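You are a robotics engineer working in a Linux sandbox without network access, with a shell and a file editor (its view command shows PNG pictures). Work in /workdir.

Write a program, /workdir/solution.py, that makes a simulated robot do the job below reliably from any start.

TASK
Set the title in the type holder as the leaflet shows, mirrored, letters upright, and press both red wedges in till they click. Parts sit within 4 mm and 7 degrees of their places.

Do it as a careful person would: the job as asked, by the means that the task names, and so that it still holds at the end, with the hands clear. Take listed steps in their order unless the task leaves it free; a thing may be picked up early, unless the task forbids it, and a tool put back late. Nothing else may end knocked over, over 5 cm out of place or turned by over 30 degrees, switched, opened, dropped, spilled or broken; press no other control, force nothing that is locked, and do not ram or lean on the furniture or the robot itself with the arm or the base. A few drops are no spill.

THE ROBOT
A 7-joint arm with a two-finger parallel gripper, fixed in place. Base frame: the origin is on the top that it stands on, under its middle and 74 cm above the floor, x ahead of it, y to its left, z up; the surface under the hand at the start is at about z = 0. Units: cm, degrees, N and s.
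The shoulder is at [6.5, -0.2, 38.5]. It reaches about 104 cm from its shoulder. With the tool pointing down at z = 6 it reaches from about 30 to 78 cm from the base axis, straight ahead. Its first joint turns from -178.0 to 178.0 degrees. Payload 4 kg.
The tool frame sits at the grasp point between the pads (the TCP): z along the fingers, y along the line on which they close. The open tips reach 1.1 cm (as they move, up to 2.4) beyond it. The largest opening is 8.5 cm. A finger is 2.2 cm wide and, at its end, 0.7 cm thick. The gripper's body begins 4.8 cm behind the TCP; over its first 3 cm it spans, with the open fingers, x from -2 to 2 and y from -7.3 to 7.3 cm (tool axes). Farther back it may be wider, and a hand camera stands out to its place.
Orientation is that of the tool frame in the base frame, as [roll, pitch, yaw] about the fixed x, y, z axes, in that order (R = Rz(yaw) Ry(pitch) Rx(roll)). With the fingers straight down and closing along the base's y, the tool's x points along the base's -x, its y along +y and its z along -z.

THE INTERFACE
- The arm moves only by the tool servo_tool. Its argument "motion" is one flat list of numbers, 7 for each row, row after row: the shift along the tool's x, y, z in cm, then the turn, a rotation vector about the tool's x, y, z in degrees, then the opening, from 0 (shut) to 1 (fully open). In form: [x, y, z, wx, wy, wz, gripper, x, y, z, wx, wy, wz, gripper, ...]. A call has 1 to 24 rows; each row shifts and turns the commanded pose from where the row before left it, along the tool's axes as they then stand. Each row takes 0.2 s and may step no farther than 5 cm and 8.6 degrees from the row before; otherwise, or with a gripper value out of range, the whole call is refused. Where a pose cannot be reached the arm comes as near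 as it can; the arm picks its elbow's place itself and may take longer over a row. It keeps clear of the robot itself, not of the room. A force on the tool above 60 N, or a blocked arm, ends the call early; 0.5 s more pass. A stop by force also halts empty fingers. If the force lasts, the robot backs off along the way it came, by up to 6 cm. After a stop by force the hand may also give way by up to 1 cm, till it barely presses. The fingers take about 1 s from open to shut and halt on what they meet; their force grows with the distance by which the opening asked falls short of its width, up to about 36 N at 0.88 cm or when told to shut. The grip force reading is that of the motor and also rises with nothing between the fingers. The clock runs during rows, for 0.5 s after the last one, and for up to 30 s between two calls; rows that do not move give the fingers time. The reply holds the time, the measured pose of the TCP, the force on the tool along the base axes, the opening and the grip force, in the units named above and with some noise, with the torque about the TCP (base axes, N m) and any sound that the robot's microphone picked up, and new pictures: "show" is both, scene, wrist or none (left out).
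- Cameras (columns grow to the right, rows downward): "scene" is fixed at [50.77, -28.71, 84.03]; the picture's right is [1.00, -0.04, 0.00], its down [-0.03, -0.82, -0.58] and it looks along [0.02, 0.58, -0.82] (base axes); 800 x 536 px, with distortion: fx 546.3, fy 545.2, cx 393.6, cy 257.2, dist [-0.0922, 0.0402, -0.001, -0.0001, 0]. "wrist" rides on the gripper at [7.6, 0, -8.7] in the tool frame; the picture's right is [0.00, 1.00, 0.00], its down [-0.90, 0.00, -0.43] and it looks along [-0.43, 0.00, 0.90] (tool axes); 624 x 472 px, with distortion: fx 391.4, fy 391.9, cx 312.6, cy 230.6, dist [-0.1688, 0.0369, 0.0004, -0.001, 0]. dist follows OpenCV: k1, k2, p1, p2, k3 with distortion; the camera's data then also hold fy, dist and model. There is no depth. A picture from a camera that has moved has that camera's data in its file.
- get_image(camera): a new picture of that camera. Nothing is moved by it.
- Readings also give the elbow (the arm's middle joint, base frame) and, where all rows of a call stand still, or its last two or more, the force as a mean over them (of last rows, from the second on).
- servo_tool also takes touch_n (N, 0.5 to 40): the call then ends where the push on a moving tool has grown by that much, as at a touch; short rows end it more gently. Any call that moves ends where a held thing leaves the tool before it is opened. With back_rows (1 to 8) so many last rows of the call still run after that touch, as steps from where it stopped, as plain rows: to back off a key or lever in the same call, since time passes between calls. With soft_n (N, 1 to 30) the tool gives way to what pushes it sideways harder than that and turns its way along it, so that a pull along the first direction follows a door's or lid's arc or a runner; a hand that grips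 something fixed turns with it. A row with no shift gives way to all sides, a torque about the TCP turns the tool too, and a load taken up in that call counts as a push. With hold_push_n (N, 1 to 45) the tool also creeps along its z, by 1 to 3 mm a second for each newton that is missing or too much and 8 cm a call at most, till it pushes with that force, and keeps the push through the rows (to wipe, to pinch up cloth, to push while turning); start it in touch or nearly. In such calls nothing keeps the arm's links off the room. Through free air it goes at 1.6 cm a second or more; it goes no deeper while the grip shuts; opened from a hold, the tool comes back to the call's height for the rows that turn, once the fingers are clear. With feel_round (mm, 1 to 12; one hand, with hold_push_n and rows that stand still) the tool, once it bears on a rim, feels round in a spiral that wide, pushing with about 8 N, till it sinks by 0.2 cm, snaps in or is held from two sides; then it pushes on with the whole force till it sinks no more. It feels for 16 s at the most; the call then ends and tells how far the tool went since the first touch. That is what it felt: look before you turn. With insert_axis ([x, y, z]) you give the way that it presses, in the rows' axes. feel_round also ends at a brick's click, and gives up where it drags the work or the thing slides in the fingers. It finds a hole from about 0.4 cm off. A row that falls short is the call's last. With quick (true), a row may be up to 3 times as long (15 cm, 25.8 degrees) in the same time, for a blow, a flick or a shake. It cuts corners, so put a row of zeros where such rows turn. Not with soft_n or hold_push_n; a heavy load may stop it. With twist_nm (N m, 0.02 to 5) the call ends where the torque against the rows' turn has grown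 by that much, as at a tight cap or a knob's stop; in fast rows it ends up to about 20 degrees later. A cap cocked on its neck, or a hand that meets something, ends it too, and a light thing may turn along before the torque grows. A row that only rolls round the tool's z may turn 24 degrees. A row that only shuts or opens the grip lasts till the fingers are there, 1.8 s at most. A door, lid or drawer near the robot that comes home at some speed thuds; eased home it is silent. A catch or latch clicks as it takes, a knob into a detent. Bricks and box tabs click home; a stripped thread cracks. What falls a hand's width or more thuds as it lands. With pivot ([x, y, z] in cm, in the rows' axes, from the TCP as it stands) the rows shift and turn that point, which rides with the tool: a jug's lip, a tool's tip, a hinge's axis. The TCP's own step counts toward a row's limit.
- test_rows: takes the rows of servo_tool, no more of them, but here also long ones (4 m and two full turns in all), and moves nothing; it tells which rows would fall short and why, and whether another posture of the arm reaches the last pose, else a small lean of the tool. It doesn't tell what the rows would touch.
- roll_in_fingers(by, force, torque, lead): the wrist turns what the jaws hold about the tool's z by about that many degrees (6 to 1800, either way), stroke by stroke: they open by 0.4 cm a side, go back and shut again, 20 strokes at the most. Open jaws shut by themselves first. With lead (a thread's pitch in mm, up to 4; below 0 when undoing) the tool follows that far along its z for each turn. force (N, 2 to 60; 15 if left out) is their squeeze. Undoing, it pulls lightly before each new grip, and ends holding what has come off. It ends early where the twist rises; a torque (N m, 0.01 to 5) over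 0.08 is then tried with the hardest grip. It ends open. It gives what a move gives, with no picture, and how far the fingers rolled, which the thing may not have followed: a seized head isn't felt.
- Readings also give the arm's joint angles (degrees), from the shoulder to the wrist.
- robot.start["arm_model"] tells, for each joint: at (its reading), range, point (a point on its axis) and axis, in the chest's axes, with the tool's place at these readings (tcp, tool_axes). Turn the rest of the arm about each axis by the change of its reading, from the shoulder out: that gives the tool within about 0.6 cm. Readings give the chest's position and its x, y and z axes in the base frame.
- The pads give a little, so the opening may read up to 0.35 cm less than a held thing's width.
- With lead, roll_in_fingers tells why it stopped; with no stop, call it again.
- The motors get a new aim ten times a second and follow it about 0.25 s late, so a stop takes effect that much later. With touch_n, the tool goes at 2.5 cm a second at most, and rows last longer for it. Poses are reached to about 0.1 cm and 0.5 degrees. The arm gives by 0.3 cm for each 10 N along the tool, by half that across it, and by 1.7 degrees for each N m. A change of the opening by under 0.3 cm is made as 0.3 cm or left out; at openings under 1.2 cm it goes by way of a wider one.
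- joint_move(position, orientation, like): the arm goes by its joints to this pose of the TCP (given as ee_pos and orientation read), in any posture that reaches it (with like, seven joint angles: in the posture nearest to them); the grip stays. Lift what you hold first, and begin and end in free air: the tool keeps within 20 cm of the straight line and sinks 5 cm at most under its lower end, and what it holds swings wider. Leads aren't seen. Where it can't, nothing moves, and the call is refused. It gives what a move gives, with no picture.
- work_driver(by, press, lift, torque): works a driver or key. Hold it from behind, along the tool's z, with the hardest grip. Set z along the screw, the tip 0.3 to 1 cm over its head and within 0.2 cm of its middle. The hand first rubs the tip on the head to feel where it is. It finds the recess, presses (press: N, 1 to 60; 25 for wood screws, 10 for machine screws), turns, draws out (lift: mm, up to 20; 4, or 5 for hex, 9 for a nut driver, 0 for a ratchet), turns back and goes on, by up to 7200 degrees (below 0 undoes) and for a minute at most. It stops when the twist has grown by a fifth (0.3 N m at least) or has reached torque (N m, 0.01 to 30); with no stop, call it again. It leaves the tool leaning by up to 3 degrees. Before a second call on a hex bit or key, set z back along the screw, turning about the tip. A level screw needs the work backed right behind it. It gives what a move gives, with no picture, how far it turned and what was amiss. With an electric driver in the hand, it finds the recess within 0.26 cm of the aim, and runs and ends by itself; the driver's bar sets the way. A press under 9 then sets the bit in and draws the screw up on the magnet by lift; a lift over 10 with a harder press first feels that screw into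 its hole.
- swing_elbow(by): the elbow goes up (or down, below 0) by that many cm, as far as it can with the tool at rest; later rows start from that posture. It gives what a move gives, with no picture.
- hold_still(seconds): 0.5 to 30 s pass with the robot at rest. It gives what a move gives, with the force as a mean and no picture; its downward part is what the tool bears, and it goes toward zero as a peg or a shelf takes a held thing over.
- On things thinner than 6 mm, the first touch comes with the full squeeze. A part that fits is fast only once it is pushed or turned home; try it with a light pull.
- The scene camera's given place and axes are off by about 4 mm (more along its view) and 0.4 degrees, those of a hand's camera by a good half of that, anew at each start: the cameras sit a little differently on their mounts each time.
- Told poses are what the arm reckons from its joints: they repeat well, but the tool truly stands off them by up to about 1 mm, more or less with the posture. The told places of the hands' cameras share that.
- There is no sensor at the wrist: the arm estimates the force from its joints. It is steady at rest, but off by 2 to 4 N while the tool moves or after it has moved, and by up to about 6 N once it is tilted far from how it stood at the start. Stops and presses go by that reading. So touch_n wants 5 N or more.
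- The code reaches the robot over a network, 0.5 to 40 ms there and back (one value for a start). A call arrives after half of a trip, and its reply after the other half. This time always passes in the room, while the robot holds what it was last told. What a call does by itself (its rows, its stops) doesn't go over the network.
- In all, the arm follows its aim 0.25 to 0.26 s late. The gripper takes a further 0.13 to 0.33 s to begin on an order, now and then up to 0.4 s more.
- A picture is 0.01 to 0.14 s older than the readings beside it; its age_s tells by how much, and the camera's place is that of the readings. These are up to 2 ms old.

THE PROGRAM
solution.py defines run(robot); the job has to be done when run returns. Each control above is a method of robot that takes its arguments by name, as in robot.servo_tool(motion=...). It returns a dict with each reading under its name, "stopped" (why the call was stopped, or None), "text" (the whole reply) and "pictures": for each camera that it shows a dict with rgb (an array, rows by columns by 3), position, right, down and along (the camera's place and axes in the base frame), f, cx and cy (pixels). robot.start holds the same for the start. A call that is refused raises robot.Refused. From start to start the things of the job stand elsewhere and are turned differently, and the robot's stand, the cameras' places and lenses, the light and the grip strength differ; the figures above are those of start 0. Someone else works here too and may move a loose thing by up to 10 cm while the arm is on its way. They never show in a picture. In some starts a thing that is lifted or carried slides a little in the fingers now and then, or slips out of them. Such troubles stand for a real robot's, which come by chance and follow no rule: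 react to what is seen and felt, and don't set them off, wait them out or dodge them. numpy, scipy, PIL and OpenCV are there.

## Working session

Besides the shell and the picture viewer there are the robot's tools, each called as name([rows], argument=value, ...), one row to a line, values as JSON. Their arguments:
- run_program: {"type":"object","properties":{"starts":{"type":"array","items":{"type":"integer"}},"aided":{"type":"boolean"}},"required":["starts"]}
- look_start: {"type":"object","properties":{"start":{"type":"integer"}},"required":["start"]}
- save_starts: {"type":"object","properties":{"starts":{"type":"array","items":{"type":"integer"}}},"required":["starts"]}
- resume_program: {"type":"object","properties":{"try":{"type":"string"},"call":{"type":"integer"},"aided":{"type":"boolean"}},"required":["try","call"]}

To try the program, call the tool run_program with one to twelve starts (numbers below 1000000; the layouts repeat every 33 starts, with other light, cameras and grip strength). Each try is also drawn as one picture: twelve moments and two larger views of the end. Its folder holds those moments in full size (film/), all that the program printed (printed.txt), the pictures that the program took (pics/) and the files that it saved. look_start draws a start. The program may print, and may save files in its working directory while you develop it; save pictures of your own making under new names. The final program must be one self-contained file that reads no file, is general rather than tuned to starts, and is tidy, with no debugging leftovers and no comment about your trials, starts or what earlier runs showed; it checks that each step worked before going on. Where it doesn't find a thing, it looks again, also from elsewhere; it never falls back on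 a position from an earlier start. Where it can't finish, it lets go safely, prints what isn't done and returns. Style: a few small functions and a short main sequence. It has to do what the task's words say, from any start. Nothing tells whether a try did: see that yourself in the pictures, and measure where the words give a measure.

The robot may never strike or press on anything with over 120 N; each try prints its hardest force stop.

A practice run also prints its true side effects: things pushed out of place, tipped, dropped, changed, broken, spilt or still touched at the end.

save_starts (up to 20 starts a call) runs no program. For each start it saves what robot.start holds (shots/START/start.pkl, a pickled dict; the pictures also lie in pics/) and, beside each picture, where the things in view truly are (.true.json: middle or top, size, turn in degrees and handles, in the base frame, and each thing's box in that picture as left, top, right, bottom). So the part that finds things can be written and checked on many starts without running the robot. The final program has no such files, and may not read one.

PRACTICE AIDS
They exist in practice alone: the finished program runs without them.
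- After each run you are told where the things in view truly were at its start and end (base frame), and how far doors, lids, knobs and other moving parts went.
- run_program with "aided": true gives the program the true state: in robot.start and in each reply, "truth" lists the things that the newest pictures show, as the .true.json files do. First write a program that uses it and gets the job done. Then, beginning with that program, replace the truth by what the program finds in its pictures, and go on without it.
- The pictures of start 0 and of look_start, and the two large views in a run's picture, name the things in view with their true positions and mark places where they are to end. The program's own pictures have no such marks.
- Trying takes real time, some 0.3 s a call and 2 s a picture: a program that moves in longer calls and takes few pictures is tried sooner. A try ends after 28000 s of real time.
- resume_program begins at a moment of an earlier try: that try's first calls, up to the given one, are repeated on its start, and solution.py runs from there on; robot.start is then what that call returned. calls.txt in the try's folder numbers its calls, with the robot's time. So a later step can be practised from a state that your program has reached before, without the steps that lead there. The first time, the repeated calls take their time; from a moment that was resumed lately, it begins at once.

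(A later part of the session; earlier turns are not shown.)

run_program(starts=[300,301,304,305,307,309,312,315,320,323,325,327], aided=true)

```text
start 300: the program ran to its end; ended at 883 s after 557 calls; force stops 0; side effects: none; picture: runs/038_start300/film.png
truly, at the start (base frame, cm): type holder middle [46.8, 25.1, 1.2], turned -109.0 degrees; letter m type middle [30.3, 16.5, 1.9], turned 62.0 degrees; letter i type middle [35.6, 13.4, 1.9], turned 65.0 degrees; letter n type middle [38.4, 5.8, 1.9], turned 62.0 degrees; letter u type middle [33.0, 8.9, 1.9], turned 63.0 degrees; letter t type middle [25.0, 7.5, 1.9], turned 65.0 degrees; letter e type middle [35.8, 1.3, 1.9], turned 56.0 degrees; letter s type middle [27.7, 12.0, 1.9], turned 56.0 degrees; spacer block middle [49.2, 49.2, 1.8], turned 63.0 degrees; figure two type middle [51.8, 53.7, 1.9], turned 65.0 degrees; figure zero type middle [57.3, 38.5, 1.9], turned 63.0 degrees; figure two type middle [54.6, 46.1, 1.9], turned 62.0 degrees; figure six type middle [46.6, 44.7, 1.9], turned 54.0 degrees; spacer block middle [57.2, 50.6, 1.8], turned 54.0 degrees; locking wedge middle [60.0, 43.0, 2.2], turned 60.0 degrees; locking wedge middle [73.3, 52.5, 0.7], turned 105.0 degrees
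truly, at the end (base frame, cm): type holder middle [46.8, 25.1, 1.2], turned -109.0 degrees; letter m type middle [47.7, 19.1, 2.8], turned -109.0 degrees; letter i type middle [48.2, 20.6, 2.8], turned -109.0 degrees; letter n type middle [48.7, 22.0, 2.8], turned -109.0 degrees; letter u type middle [49.3, 23.7, 2.8], turned -109.0 degrees; letter t type middle [49.7, 25.3, 2.8], turned -108.0 degrees; letter e type middle [50.2, 26.7, 2.8], turned -108.0 degrees; letter s type middle [50.7, 28.1, 2.8], turned -108.0 degrees; spacer block middle [43.1, 21.1, 2.7], turned 72.0 degrees; figure two type middle [44.6, 25.6, 2.8], turned -108.0 degrees; figure zero type middle [44.2, 24.3, 2.8], turned -108.0 degrees; figure two type middle [43.8, 23.0, 2.8], turned -108.0 degrees; figure six type middle [45.1, 26.9, 2.8], turned -108.0 degrees; spacer block middle [45.7, 29.0, 2.7], turned 73.0 degrees; locking wedge middle [51.2, 29.6, 3.1], turned 71.0 degrees; locking wedge middle [46.5, 31.2, 3.1], turned -108.0 degrees

start 301: the program ran to its end; ended at 751 s after 509 calls; force stops 0; side effects: none; picture: runs/038_start301/film.png
truly, at the start (base frame, cm): type holder middle [50.6, -15.8, 1.2], turned 10.0 degrees; letter m type middle [33.6, -10.9, 1.9], turned 8.0 degrees; letter i type middle [34.3, -17.0, 1.9], turned 11.0 degrees; letter n type middle [29.8, -23.8, 1.9], turned 8.0 degrees; letter u type middle [29.1, -17.6, 1.9], turned 9.0 degrees; letter t type middle [23.2, -12.0, 1.9], turned 11.0 degrees; letter e type middle [24.6, -24.3, 1.9], turned 2.0 degrees; letter s type middle [28.4, -11.4, 1.9], turned 2.0 degrees; spacer block middle [71.1, -6.6, 1.8], turned 9.0 degrees; figure two type middle [76.3,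 -6.1, 1.9], turned 11.0 degrees; figure zero type middle [67.4, -19.5, 1.9], turned 9.0 degrees; figure two type middle [71.8, -12.8, 1.9], turned 8.0 degrees; figure six type middle [66.0, -7.2, 1.9], turned 0.0 degrees; spacer block middle [77.0, -12.2, 1.8], turned 0.0 degrees; locking wedge middle [89.4, -17.8, 0.7], turned -89.0 degrees; locking wedge middle [77.7, -18.4, 2.2], turned 6.0 degrees
truly, at the end (base frame, cm): type holder middle [50.6, -15.8, 1.2], turned 10.0 degrees; letter m type middle [55.4, -12.3, 2.8], turned 10.0 degrees; letter i type middle [53.8, -12.6, 2.8], turned 10.0 degrees; letter n type middle [52.4, -12.8, 2.8], turned 10.0 degrees; letter u type middle [50.6, -13.1, 2.8], turned 10.0 degrees; letter t type middle [49.0, -13.4, 2.8], turned 10.0 degrees; letter e type middle [47.5, -13.6, 2.8], turned 11.0 degrees; letter s type middle [46.0, -13.9, 2.8], turned 10.0 degrees; spacer block middle [55.9, -17.2, 2.7], turned 10.0 degrees; figure two type middle [51.2, -18.1, 2.8], turned 10.0 degrees; figure zero type middle [52.5, -17.8, 2.8], turned 10.0 degrees; figure two type middle [53.8, -17.6, 2.8], turned 10.0 degrees; figure six type middle [49.9, -18.3, 2.8], turned 10.0 degrees; spacer block middle [47.7, -18.6, 2.7], turned 10.0 degrees; locking wedge middle [45.3, -19.1, 3.1], turned -171.0 degrees; locking wedge middle [44.5, -14.2, 3.1], turned 10.0 degrees

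start 304: the program ran to its end; ended at 964 s after 610 calls; force stops 0; side effects: none; picture: runs/038_start304/film.png
truly, at the start (base frame, cm): type holder middle [47.6, -17.1, 1.2], turned 136.0 degrees; letter m type middle [31.7, -9.9, 1.9], turned 3.0 degrees; letter i type middle [31.8, -16.1, 1.9], turned 6.0 degrees; letter n type middle [26.8, -22.4, 1.9], turned 3.0 degrees; letter u type middle [26.6, -16.2, 1.9], turned 4.0 degrees; letter t type middle [21.3, -10.1, 1.9], turned 6.0 degrees; letter e type middle [21.6, -22.5, 1.9], turned -3.0 degrees; letter s type middle [26.5, -10.0, 1.9], turned -3.0 degrees; spacer block middle [69.5, -9.2, 1.8], turned 4.0 degrees; figure two type middle [74.7, -9.1, 1.9], turned 6.0 degrees; figure zero type middle [64.6, -21.7, 1.9], turned 4.0 degrees; figure two type middle [69.6, -15.4, 1.9], turned 3.0 degrees; figure six type middle [64.3, -9.3, 1.9], turned -5.0 degrees; spacer block middle [74.8, -15.3, 1.8], turned -5.0 degrees; locking wedge middle [84.1, -27.0, 0.7], turned -110.0 degrees; locking wedge middle [82.9, -20.5, 0.7], turned 115.0 degrees
truly, at the end (base frame, cm): type holder middle [47.6, -17.1, 1.2], turned 136.0 degrees; letter m type middle [41.8, -15.3, 2.8], turned 136.0 degrees; letter i type middle [43.0, -16.4, 2.8], turned 136.0 degrees; letter n type middle [44.0, -17.4, 2.8], turned 136.0 degrees; letter u type middle [45.3, -18.7, 2.8], turned 136.0 degrees; letter t type middle [46.5, -19.8, 2.8], turned 136.0 degrees; letter e type middle [47.6, -20.9, 2.8], turned 136.0 degrees; letter s type middle [48.7, -21.8, 2.8], turned 136.0 degrees; spacer block middle [45.5, -12.0, 2.7], turned -44.0 degrees; figure two type middle [49.0, -15.2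, 2.8], turned 136.0 degrees; figure zero type middle [48.0, -14.3, 2.8], turned 136.0 degrees; figure two type middle [47.1, -13.4, 2.8], turned 136.0 degrees; figure six type middle [50.0, -16.2, 2.8], turned 136.0 degrees; spacer block middle [51.6, -17.7, 2.7], turned -44.0 degrees; locking wedge middle [53.3, -19.3, 3.1], turned -43.0 degrees; locking wedge middle [49.8, -23.0, 3.1], turned -42.0 degrees

start 305: the program ran to its end; ended at 938 s after 601 calls; force stops 0; side effects: none; picture: runs/038_start305/film.png
truly, at the start (base frame, cm): type holder middle [45.9, 23.5, 1.2], turned 177.0 degrees; letter m type middle [33.2, 12.6, 1.9], turned 59.0 degrees; letter i type middle [38.4, 9.3, 1.9], turned 62.0 degrees; letter n type middle [40.8, 1.6, 1.9], turned 59.0 degrees; letter u type middle [35.6, 4.9, 1.9], turned 60.0 degrees; letter t type middle [27.6, 3.8, 1.9], turned 62.0 degrees; letter e type middle [38.1, -2.8, 1.9], turned 53.0 degrees; letter s type middle [30.4, 8.2, 1.9], turned 53.0 degrees; spacer block middle [53.5, 44.5, 1.8], turned 60.0 degrees; figure two type middle [56.3, 48.9, 1.9], turned 62.0 degrees; figure zero type middle [61.2, 33.4, 1.9], turned 60.0 degrees; figure two type middle [58.7, 41.2, 1.9], turned 59.0 degrees; figure six type middle [50.7, 40.1, 1.9], turned 51.0 degrees; spacer block middle [61.5, 45.5, 1.8], turned 51.0 degrees; locking wedge middle [71.1, 49.9, 0.7], turned -157.0 degrees; locking wedge middle [66.8, 42.2, 2.2], turned 57.0 degrees
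truly, at the end (base frame, cm): type holder middle [45.9, 23.5, 1.2], turned 177.0 degrees; letter m type middle [40.4, 21.0, 2.8], turned 178.0 degrees; letter i type middle [42.0, 21.0, 2.8], turned 178.0 degrees; letter n type middle [43.5, 20.9, 2.8], turned 178.0 degrees; letter u type middle [45.2, 20.8, 2.8], turned 178.0 degrees; letter t type middle [46.9, 20.7, 2.8], turned 178.0 degrees; letter e type middle [48.5, 20.7, 2.8], turned 177.0 degrees; letter s type middle [50.0, 20.6, 2.8], turned 178.0 degrees; spacer block middle [41.0, 26.0, 2.7], turned 177.0 degrees; figure two type middle [45.7, 25.8, 2.8], turned 177.0 degrees; figure zero type middle [44.4, 25.9, 2.8], turned 177.0 degrees; figure two type middle [43.1, 25.9, 2.8], turned 177.0 degrees; figure six type middle [47.1, 25.7, 2.8], turned 177.0 degrees; spacer block middle [49.4, 25.7, 2.7], turned 178.0 degrees; locking wedge middle [51.7, 25.5, 3.1], turned -3.0 degrees; locking wedge middle [51.5, 20.5, 3.1], turned -3.0 degrees

start 307: the program ran to its end; ended at 779 s after 528 calls; force stops 0; side effects: none; picture: runs/038_start307/film.png
truly, at the start (base frame, cm): type holder middle [47.9, 2.3, 1.2], turned 38.0 degrees; letter m type middle [31.1, 1.2, 1.9], turned 36.0 degrees; letter i type middle [34.6, -4.0, 1.9], turned 39.0 degrees; letter n type middle [33.7, -12.0, 1.9], turned 36.0 degrees; letter u type middle [30.3, -6.9, 1.9], turned 37.0 degrees; letter t type middle [22.5, -4.6, 1.9], turned 39.0 degrees; letter e type middle [29.4, -14.9, 1.9], turned 30.0 degrees; letter s type middle [26.8, -1.7, 1.9], turned 30.0 degrees; spacer block middle [62.6, 22.2, 1.8], turned 37.0 degrees; figure two type middle [66.9, 25.1, 1.9], turned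 39.0 degrees; figure zero type middle [65.1, 9.0, 1.9], turned 37.0 degrees; figure two type middle [66.0, 17.0, 1.9], turned 36.0 degrees; figure six type middle [58.3, 19.3, 1.9], turned 28.0 degrees; spacer block middle [70.4, 19.9, 1.8], turned 28.0 degrees; locking wedge middle [69.5, 11.8, 2.2], turned 34.0 degrees; locking wedge middle [82.1, 21.6, 0.7], turned 132.0 degrees
truly, at the end (base frame, cm): type holder middle [47.9, 2.3, 1.2], turned 38.0 degrees; letter m type middle [50.4, 7.7, 2.8], turned 38.0 degrees; letter i type middle [49.2, 6.7, 2.8], turned 38.0 degrees; letter n type middle [48.0, 5.8, 2.8], turned 38.0 degrees; letter u type middle [46.6, 4.7, 2.8], turned 38.0 degrees; letter t type middle [45.3, 3.7, 2.8], turned 39.0 degrees; letter e type middle [44.1, 2.7, 2.8], turned 40.0 degrees; letter s type middle [42.9, 1.9, 2.8], turned 39.0 degrees; spacer block middle [53.2, 3.6, 2.7], turned 38.0 degrees; figure two type middle [49.5, 0.6, 2.8], turned 38.0 degrees; figure zero type middle [50.5, 1.5, 2.8], turned 38.0 degrees; figure two type middle [51.6, 2.3, 2.8], turned 38.0 degrees; figure six type middle [48.4, -0.2, 2.8], turned 39.0 degrees; spacer block middle [46.6, -1.6, 2.7], turned 38.0 degrees; locking wedge middle [41.7, 0.9, 3.1], turned 38.0 degrees; locking wedge middle [44.8, -3.0, 3.1], turned -142.0 degrees

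start 309: the program ran to its end; ended at 836 s after 548 calls; force stops 0; side effects: none; picture: runs/038_start309/film.png
truly, at the start (base frame, cm): type holder middle [34.7, 42.2, 1.2], turned 161.0 degrees; letter m type middle [22.3, 24.8, 1.9], turned 85.0 degrees; letter i type middle [28.4, 24.0, 1.9], turned 88.0 degrees; letter n type middle [33.9, 18.0, 1.9], turned 85.0 degrees; letter u type middle [27.8, 18.8, 1.9], turned 86.0 degrees; letter t type middle [20.9, 14.5, 1.9], turned 88.0 degrees; letter e type middle [33.2, 12.9, 1.9], turned 79.0 degrees; letter s type middle [21.6, 19.6, 1.9], turned 79.0 degrees; spacer block middle [27.2, 62.3, 1.8], turned 86.0 degrees; figure two type middle [27.8, 67.4, 1.9], turned 88.0 degrees; figure zero type middle [38.8, 55.5, 1.9], turned 86.0 degrees; figure two type middle [33.3, 61.5, 1.9], turned 85.0 degrees; figure six type middle [26.5, 57.1, 1.9], turned 77.0 degrees; spacer block middle [34.0, 66.6, 1.8], turned 77.0 degrees; locking wedge middle [39.5, 60.7, 2.2], turned 83.0 degrees; locking wedge middle [39.9, 74.8, 0.7], turned 159.0 degrees
truly, at the end (base frame, cm): type holder middle [34.7, 42.2, 1.2], turned 161.0 degrees; letter m type middle [28.8, 41.5, 2.8], turned 160.0 degrees; letter i type middle [30.3, 40.9, 2.8], turned 160.0 degrees; letter n type middle [31.6, 40.5, 2.8], turned 160.0 degrees; letter u type middle [33.3, 39.9, 2.8], turned 159.0 degrees; letter t type middle [34.9, 39.3, 2.8], turned 159.0 degrees; letter e type middle [36.3, 38.8, 2.8], turned 159.0 degrees; letter s type middle [37.8, 38.3, 2.8], turned 161.0 degrees; spacer block middle [30.8, 46.1, 2.7], turned 161.0 degrees; figure two type middle [35.2, 44.5, 2.8], turned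 160.0 degrees; figure zero type middle [34.0, 44.9, 2.8], turned 160.0 degrees; figure two type middle [32.7, 45.4, 2.8], turned 160.0 degrees; figure six type middle [36.5, 44.0, 2.8], turned 160.0 degrees; spacer block middle [38.6, 43.3, 2.7], turned 160.0 degrees; locking wedge middle [39.2, 37.8, 3.1], turned 161.0 degrees; locking wedge middle [40.8, 42.5, 3.1], turned 161.0 degrees

start 312: the program ran to its end; ended at 1102 s after 692 calls; force stops 0; side effects: none; picture: runs/038_start312/film.png
truly, at the start (base frame, cm): type holder middle [50.0, -2.2, 1.2], turned 135.0 degrees; letter m type middle [33.9, -1.1, 1.9], turned 11.0 degrees; letter i type middle [34.9, -7.2, 1.9], turned 14.0 degrees; letter n type middle [30.8, -14.2, 1.9], turned 11.0 degrees; letter u type middle [29.8, -8.1, 1.9], turned 12.0 degrees; letter t type middle [23.6, -2.8, 1.9], turned 14.0 degrees; letter e type middle [25.6, -15.0, 1.9], turned 5.0 degrees; letter s type middle [28.8, -2.0, 1.9], turned 5.0 degrees; spacer block middle [71.2, 5.0, 1.8], turned 12.0 degrees; figure two type middle [76.3, 5.8, 1.9], turned 14.0 degrees; figure zero type middle [68.1, -8.1, 1.9], turned 12.0 degrees; figure two type middle [72.2, -1.1, 1.9], turned 11.0 degrees; figure six type middle [66.1, 4.1, 1.9], turned 3.0 degrees; spacer block middle [77.3, -0.3, 1.8], turned 3.0 degrees; locking wedge middle [73.2, -7.3, 2.2], turned 9.0 degrees; locking wedge middle [86.5, -5.0, 0.7], turned 42.0 degrees
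truly, at the end (base frame, cm): type holder middle [50.0, -2.2, 1.2], turned 135.0 degrees; letter m type middle [44.4, -0.3, 2.8], turned 134.0 degrees; letter i type middle [45.5, -1.4, 2.8], turned 134.0 degrees; letter n type middle [46.5, -2.4, 2.8], turned 134.0 degrees; letter u type middle [47.7, -3.7, 2.8], turned 134.0 degrees; letter t type middle [48.9, -4.9, 2.8], turned 132.0 degrees; letter e type middle [50.1, -6.0, 2.8], turned 133.0 degrees; letter s type middle [51.1, -7.1, 2.8], turned 134.0 degrees; spacer block middle [48.2, 3.0, 2.7], turned 134.0 degrees; figure two type middle [51.5, -0.4, 2.8], turned 134.0 degrees; figure zero type middle [50.5, 0.6, 2.8], turned 134.0 degrees; figure two type middle [49.6, 1.5, 2.8], turned 134.0 degrees; figure six type middle [52.5, -1.4, 2.8], turned 134.0 degrees; spacer block middle [54.0, -3.0, 2.7], turned 134.0 degrees; locking wedge middle [52.1, -8.1, 3.1], turned 133.0 degrees; locking wedge middle [55.7, -4.6, 3.1], turned -45.0 degrees

start 315: the program ran to its end; ended at 1150 s after 713 calls; force stops 0; side effects: none; picture: runs/038_start315/film.png
truly, at the start (base frame, cm): type holder middle [38.5, 31.3, 1.2], turned -105.0 degrees; letter m type middle [27.8, 19.5, 1.9], turned 61.0 degrees; letter i type middle [33.1, 16.3, 1.9], turned 64.0 degrees; letter n type middle [35.8, 8.7, 1.9], turned 61.0 degrees; letter u type middle [30.5, 11.9, 1.9], turned 62.0 degrees; letter t type middle [22.5, 10.5, 1.9], turned 64.0 degrees; letter e type middle [33.2, 4.2, 1.9], turned 55.0 degrees; letter s type middle [25.2, 15.0, 1.9], turned 55.0 degrees; spacer block middle [47.0, 52.0, 1.8], turned 62.0 degrees; figure two type middle [49.6, 56.5, 1.9], turned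 64.0 degrees; figure zero type middle [55.0, 41.3, 1.9], turned 62.0 degrees; figure two type middle [52.3, 48.9, 1.9], turned 61.0 degrees; figure six type middle [44.4, 47.6, 1.9], turned 53.0 degrees; spacer block middle [55.0, 53.4, 1.8], turned 53.0 degrees; locking wedge middle [68.5, 57.7, 0.7], turned -56.0 degrees; locking wedge middle [66.1, 53.2, 0.7], turned -12.0 degrees
truly, at the end (base frame, cm): type holder middle [38.5, 31.3, 1.2], turned -105.0 degrees; letter m type middle [39.8, 25.4, 2.8], turned -105.0 degrees; letter i type middle [40.2, 27.0, 2.8], turned -105.0 degrees; letter n type middle [40.6, 28.3, 2.8], turned -105.0 degrees; letter u type middle [41.0, 30.1, 2.8], turned -104.0 degrees; letter t type middle [41.5, 31.7, 2.8], turned -104.0 degrees; letter e type middle [41.9, 33.2, 2.8], turned -105.0 degrees; letter s type middle [42.2, 34.6, 2.8], turned -105.0 degrees; spacer block middle [35.1, 27.0, 2.7], turned 75.0 degrees; figure two type middle [36.3, 31.6, 2.8], turned -105.0 degrees; figure zero type middle [35.9, 30.3, 2.8], turned -105.0 degrees; figure two type middle [35.6, 29.0, 2.8], turned -105.0 degrees; figure six type middle [36.6, 33.0, 2.8], turned -105.0 degrees; spacer block middle [37.2, 35.1, 2.7], turned -105.0 degrees; locking wedge middle [37.8, 37.4, 3.1], turned -104.0 degrees; locking wedge middle [42.6, 36.1, 3.1], turned 74.0 degrees

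start 320: the program ran to its end; ended at 999 s after 645 calls; force stops 0; side effects: none; picture: runs/038_start320/film.png
truly, at the start (base frame, cm): type holder middle [34.6, 38.8, 1.2], turned -159.0 degrees; letter m type middle [25.2, 23.7, 1.9], turned 82.0 degrees; letter i type middle [31.3, 22.6, 1.9], turned 85.0 degrees; letter n type middle [36.5, 16.4, 1.9], turned 82.0 degrees; letter u type middle [30.4, 17.5, 1.9], turned 83.0 degrees; letter t type middle [23.4, 13.5, 1.9], turned 85.0 degrees; letter e type middle [35.6, 11.3, 1.9], turned 76.0 degrees; letter s type middle [24.3, 18.6, 1.9], turned 76.0 degrees; spacer block middle [32.0, 60.9, 1.8], turned 83.0 degrees; figure two type middle [32.9, 66.0, 1.9], turned 85.0 degrees; figure zero type middle [43.3, 53.6, 1.9], turned 83.0 degrees; figure two type middle [38.1, 59.8, 1.9], turned 82.0 degrees; figure six type middle [31.1, 55.8, 1.9], turned 74.0 degrees; spacer block middle [39.0, 64.9, 1.8], turned 74.0 degrees; locking wedge middle [44.6, 73.0, 0.7], turned 35.0 degrees; locking wedge middle [49.4, 74.1, 0.7], turned -98.0 degrees
truly, at the end (base frame, cm): type holder middle [34.6, 38.8, 1.2], turned -159.0 degrees; letter m type middle [30.6, 34.4, 2.8], turned -159.0 degrees; letter i type middle [32.1, 34.9, 2.8], turned -159.0 degrees; letter n type middle [33.4, 35.5, 2.8], turned -159.0 degrees; letter u type middle [35.1, 36.1, 2.8], turned -159.0 degrees; letter t type middle [36.6, 36.7, 2.8], turned -159.0 degrees; letter e type middle [38.1, 37.3, 2.8], turned -159.0 degrees; letter s type middle [39.4, 37.7, 2.8], turned -159.0 degrees; spacer block middle [29.1, 39.1, 2.7], turned -159.0 degrees; figure two type middle [33.5, 40.9, 2.8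], turned -159.0 degrees; figure zero type middle [32.3, 40.4, 2.8], turned -159.0 degrees; figure two type middle [31.0, 39.9, 2.8], turned -159.0 degrees; figure six type middle [34.8, 41.4, 2.8], turned -159.0 degrees; spacer block middle [37.0, 42.2, 2.7], turned -159.0 degrees; locking wedge middle [40.9, 38.3, 3.1], turned -158.0 degrees; locking wedge middle [39.1, 43.0, 3.1], turned 21.0 degrees

start 323: the program ran to its end; ended at 993 s after 639 calls; force stops 0; side effects: none; picture: runs/038_start323/film.png
truly, at the start (base frame, cm): type holder middle [32.2, 44.9, 1.2], turned -49.0 degrees; letter m type middle [21.5, 28.3, 1.9], turned 92.0 degrees; letter i type middle [27.7, 28.3, 1.9], turned 95.0 degrees; letter n type middle [33.9, 23.1, 1.9], turned 92.0 degrees; letter u type middle [27.7, 23.1, 1.9], turned 93.0 degrees; letter t type middle [21.4, 17.9, 1.9], turned 95.0 degrees; letter e type middle [33.8, 17.9, 1.9], turned 86.0 degrees; letter s type middle [21.5, 23.1, 1.9], turned 86.0 degrees; spacer block middle [21.7, 66.1, 1.8], turned 93.0 degrees; figure two type middle [21.7, 71.3, 1.9], turned 95.0 degrees; figure zero type middle [34.0, 60.9, 1.9], turned 93.0 degrees; figure two type middle [27.9, 66.1, 1.9], turned 92.0 degrees; figure six type middle [21.6, 60.9, 1.9], turned 84.0 degrees; spacer block middle [27.9, 71.3, 1.8], turned 84.0 degrees; locking wedge middle [34.1, 66.1, 2.2], turned 90.0 degrees; locking wedge middle [40.1, 75.9, 0.7], turned -6.0 degrees
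truly, at the end (base frame, cm): type holder middle [32.2, 44.9, 1.2], turned -49.0 degrees; letter m type middle [37.7, 42.6, 2.8], turned -49.0 degrees; letter i type middle [36.7, 43.8, 2.8], turned -49.0 degrees; letter n type middle [35.8, 44.9, 2.8], turned -49.0 degrees; letter u type middle [34.6, 46.2, 2.8], turned -49.0 degrees; letter t type middle [33.5, 47.5, 2.8], turned -49.0 degrees; letter e type middle [32.5, 48.7, 2.8], turned -48.0 degrees; letter s type middle [31.6, 49.8, 2.8], turned -50.0 degrees; spacer block middle [33.7, 39.6, 2.7], turned -50.0 degrees; figure two type middle [30.6, 43.2, 2.8], turned -50.0 degrees; figure zero type middle [31.5, 42.2, 2.8], turned -50.0 degrees; figure two type middle [32.4, 41.2, 2.8], turned -50.0 degrees; figure six type middle [29.7, 44.3, 2.8], turned -50.0 degrees; spacer block middle [28.3, 45.9, 2.7], turned -50.0 degrees; locking wedge middle [30.5, 51.0, 3.1], turned 130.0 degrees; locking wedge middle [26.7, 47.7, 3.1], turned 131.0 degrees

start 325: the program ran to its end; ended at 762 s after 488 calls; force stops 0; side effects: none; picture: runs/038_start325/film.png
truly, at the start (base frame, cm): type holder middle [26.7, 46.3, 1.2], turned 15.0 degrees; letter m type middle [33.9, 63.3, 1.9], turned -91.0 degrees; letter i type middle [27.7, 63.5, 1.9], turned -88.0 degrees; letter n type middle [21.8, 69.0, 1.9], turned -91.0 degrees; letter u type middle [28.0, 68.7, 1.9], turned -90.0 degrees; letter t type middle [34.4, 73.7, 1.9], turned -88.0 degrees; letter e type middle [22.0, 74.2, 1.9], turned -97.0 degrees; letter s type middle [34.2, 68.5, 1.9], turned -97.0 degrees; spacer block middle [32.3, 25.5, 1.8], turned -90.0 degrees; figure two type middle [32.0, 20.3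, 1.9], turned -88.0 degrees; figure zero type middle [20.1, 31.3, 1.9], turned -90.0 degrees; figure two type middle [26.1, 25.8, 1.9], turned -91.0 degrees; figure six type middle [32.5, 30.7, 1.9], turned -99.0 degrees; spacer block middle [25.8, 20.6, 1.8], turned -99.0 degrees; locking wedge middle [19.9, 26.1, 2.2], turned -93.0 degrees; locking wedge middle [19.6, 20.9, 2.2], turned -93.0 degrees
truly, at the end (base frame, cm): type holder middle [26.7, 46.3, 1.2], turned 15.0 degrees; letter m type middle [31.1, 50.3, 2.8], turned 15.0 degrees; letter i type middle [29.6, 49.8, 2.8], turned 15.0 degrees; letter n type middle [28.2, 49.5, 2.8], turned 15.0 degrees; letter u type middle [26.5, 49.0, 2.8], turned 15.0 degrees; letter t type middle [24.9, 48.6, 2.8], turned 15.0 degrees; letter e type middle [23.4, 48.2, 2.8], turned 15.0 degrees; letter s type middle [22.0, 47.9, 2.8], turned 15.0 degrees; spacer block middle [32.1, 45.4, 2.7], turned 15.0 degrees; figure two type middle [27.6, 44.1, 2.8], turned 15.0 degrees; figure zero type middle [28.8, 44.5, 2.8], turned 15.0 degrees; figure two type middle [30.1, 44.9, 2.8], turned 15.0 degrees; figure six type middle [26.2, 43.8, 2.8], turned 15.0 degrees; spacer block middle [24.1, 43.2, 2.7], turned -165.0 degrees; locking wedge middle [20.5, 47.4, 3.1], turned 14.0 degrees; locking wedge middle [21.8, 42.6, 3.1], turned 15.0 degrees

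start 327: the program ran to its end; ended at 739 s after 493 calls; force stops 0; side effects: none; picture: runs/038_start327/film.png
truly, at the start (base frame, cm): type holder middle [48.5, -19.4, 1.2], turned 97.0 degrees; letter m type middle [31.6, -12.6, 1.9], turned 5.0 degrees; letter i type middle [32.0, -18.8, 1.9], turned 8.0 degrees; letter n type middle [27.1, -25.2, 1.9], turned 5.0 degrees; letter u type middle [26.8, -19.0, 1.9], turned 6.0 degrees; letter t type middle [21.3, -13.1, 1.9], turned 8.0 degrees; letter e type middle [21.9, -25.5, 1.9], turned -1.0 degrees; letter s type middle [26.5, -12.8, 1.9], turned -1.0 degrees; spacer block middle [69.4, -10.6, 1.8], turned 6.0 degrees; figure two type middle [74.6, -10.4, 1.9], turned 8.0 degrees; figure zero type middle [64.8, -23.3, 1.9], turned 6.0 degrees; figure two type middle [69.7, -16.8, 1.9], turned 5.0 degrees; figure six type middle [64.2, -10.9, 1.9], turned -3.0 degrees; spacer block middle [74.9, -16.6, 1.8], turned -3.0 degrees; locking wedge middle [85.4, -24.8, 0.7], turned -53.0 degrees; locking wedge middle [75.2, -22.8, 2.2], turned 3.0 degrees
truly, at the end (base frame, cm): type holder middle [48.5, -19.4, 1.2], turned 97.0 degrees; letter m type middle [45.2, -14.4, 2.8], turned 97.0 degrees; letter i type middle [45.4, -16.0, 2.8], turned 97.0 degrees; letter n type middle [45.5, -17.4, 2.8], turned 97.0 degrees; letter u type middle [45.8, -19.2, 2.8], turned 96.0 degrees; letter t type middle [46.0, -20.8, 2.8], turned 96.0 degrees; letter e type middle [46.2, -22.4, 2.8], turned 96.0 degrees; letter s type middle [46.4, -23.9, 2.8], turned 97.0 degrees; spacer block middle [50.2, -14.1, 2.7], turned 97.0 degrees; figure two type middle [50.8, -18.8, 2.8],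 turned 97.0 degrees; figure zero type middle [50.6, -17.5, 2.8], turned 97.0 degrees; figure two type middle [50.4, -16.2, 2.8], turned 97.0 degrees; figure six type middle [50.9, -20.2, 2.8], turned 96.0 degrees; spacer block middle [51.2, -22.5, 2.7], turned 96.0 degrees; locking wedge middle [51.5, -24.7, 3.1], turned 97.0 degrees; locking wedge middle [46.5, -25.4, 3.1], turned 97.0 degrees
```

```bash
cd /workdir; cat dev/t3.out; python dev/an.py 038 | cut -c1-150; grep -h "v13\] survey" runs/038*/log.txt | cut -c1-100
```

```text
36 []
== 038_start300
  883 v81 END real 2463s [] unwinds 1 lowest elbow 43.1 nearest 15.1 
== 038_start301
  751 v81 END real 2052s [] unwinds 1 lowest elbow 42.09 nearest 19.8 
== 038_start304
  406 v36 send NEAR 6.7 [ 79. -23. 10. -34. 60.] J[ 25. 88. 64. 91. -162. 27. 88.] E[45. 17. 39.] 4s 
  409 v36 follow NEAR gave up [ 79. -23. 10. -34. 60.] J[21.0, 81.7, 54.1, 90.4, -174.4, 25.1, 110.6] 9s 
  964 v89 END real 2527s [] unwinds 4 lowest elbow 37.01 nearest 6.7 
== 038_start305
  457 v39 PRINT wedge: it does not go into its slot 
  938 v86 END real 2497s [] unwinds 1 lowest elbow 41.71 nearest 15.4 
== 038_start307
  259 v28 insert T known=True off[-0.26 0.03 -0. ] J[ 4 58 -17 87 26 69 4] 44s 
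  779 v84 END real 2192s [] unwinds 1 lowest elbow 43.2 nearest 18.9 
== 038_start309
  246 v26 PRINT T: the fingers did not close on it 
  796 v79 refit confirm spacer 0.74 d[-0. 0.03] -0.2 TRUE d[-0. 0.02 0.05] y160 t0  
  836 v85 END real 2273s [] unwinds 2 lowest elbow 40.1 nearest 12.4 
== 038_start312
  134 v14 PRINT M: it slipped out of the fingers 
  276 v27 refit confirm U 0.23 d[-0.77 -0.53] -47.4 TRUE d[ 2.91 6.46 -0. ] y12 t0  
  276 v27 PRINT U: it is no longer where it was 
  346 v34 PRINT T: it slipped out of the fingers 
  937 v82 PRINT wedge: it slipped out of the fingers 
  1059 v95 refit confirm spacer 0.74 d[0.09 0.01] 0.4 TRUE d[-0.03 -0.04 0.05] y134 t0  
  1102 v101 END real 2915s [] unwinds 8 lowest elbow 42.2 nearest 11.6 
== 038_start315
  56 v10 note wedge (65.60 53.24 2.10 y-38 up[1.0, 0.0, 0.0]) headed=False fit 0.69 TRUE d[ 0.5 -0.04 -1.4 ] y-12 t90  
  408 v35 refit confirm wedge 0.83 d[0. 0.13] -0.0 TRUE d[ 1.26 -0.29 -1.4 ] y-12 t90  
  408 v35 PRINT wedge: it is no longer where it was 
  465 v39 PRINT wedge: the fingers did not close on it 
  941 v79 PRINT wedge: it slipped out of the fingers 
  1150 v102 END real 2907s [] unwinds 1 lowest elbow 41.19 nearest 17.4 
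== 038_start320
  310 v28 insert T known=True off[-0.46 -0.04 -0. ] J[ 84 53 20 132 -30 -32 -24] 97s 
  999 v92 END real 2726s [] unwinds 1 lowest elbow 38.3 nearest 8.0 
== 038_start323
  248 v23 PRINT U: it slipped out of the fingers 
  872 v75 PRINT wedge: it does not go into its slot 
  993 v90 END real 2623s [] unwinds 1 lowest elbow 41.59 nearest 13.3 
== 038_start325
  416 v41 PRINT spacer: the fingers met something 
  762 v74 END real 2157s [] unwinds 1 lowest elbow 45.99 nearest 20.2 
== 038_start327
  739 v77 END real 2020s [] unwinds 1 lowest elbow 41.8 nearest 16.8 
[ 106 v13] survey [54.72 45.62] r13 lost: ['wedge'] 160s
[ 106 v13] survey [ 28.91 -17.63] r13 lost: ['wedge'] 130s
[  96 v13] survey [ 70.5 -15.2] r13 lost: ['wedge'] 199s
[ 100 v13] survey [35.67  5.27] r13 lost: ['wedge'] 126s
[  96 v13] survey [29.2 -6.9] r13 lost: ['wedge'] 198s
[  97 v13] survey [27.84 18.01] r13 lost: ['wedge'] 119s
[  97 v13] survey [30.41 -8.13] r13 lost: ['wedge'] 133s
[  98 v13] survey [30.17 10.17] r13 lost: [] 120s
[ 104 v13] survey [31.08 16.78] r13 lost: ['wedge'] 129s
[ 108 v13] survey [27.3 23.2] r13 lost: ['wedge'] 131s
[ 104 v13] survey [25.58 25.88] r13 lost: [] 180s
[  96 v13] survey [ 25.9  -17.87] r13 lost: ['wedge'] 104s
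```

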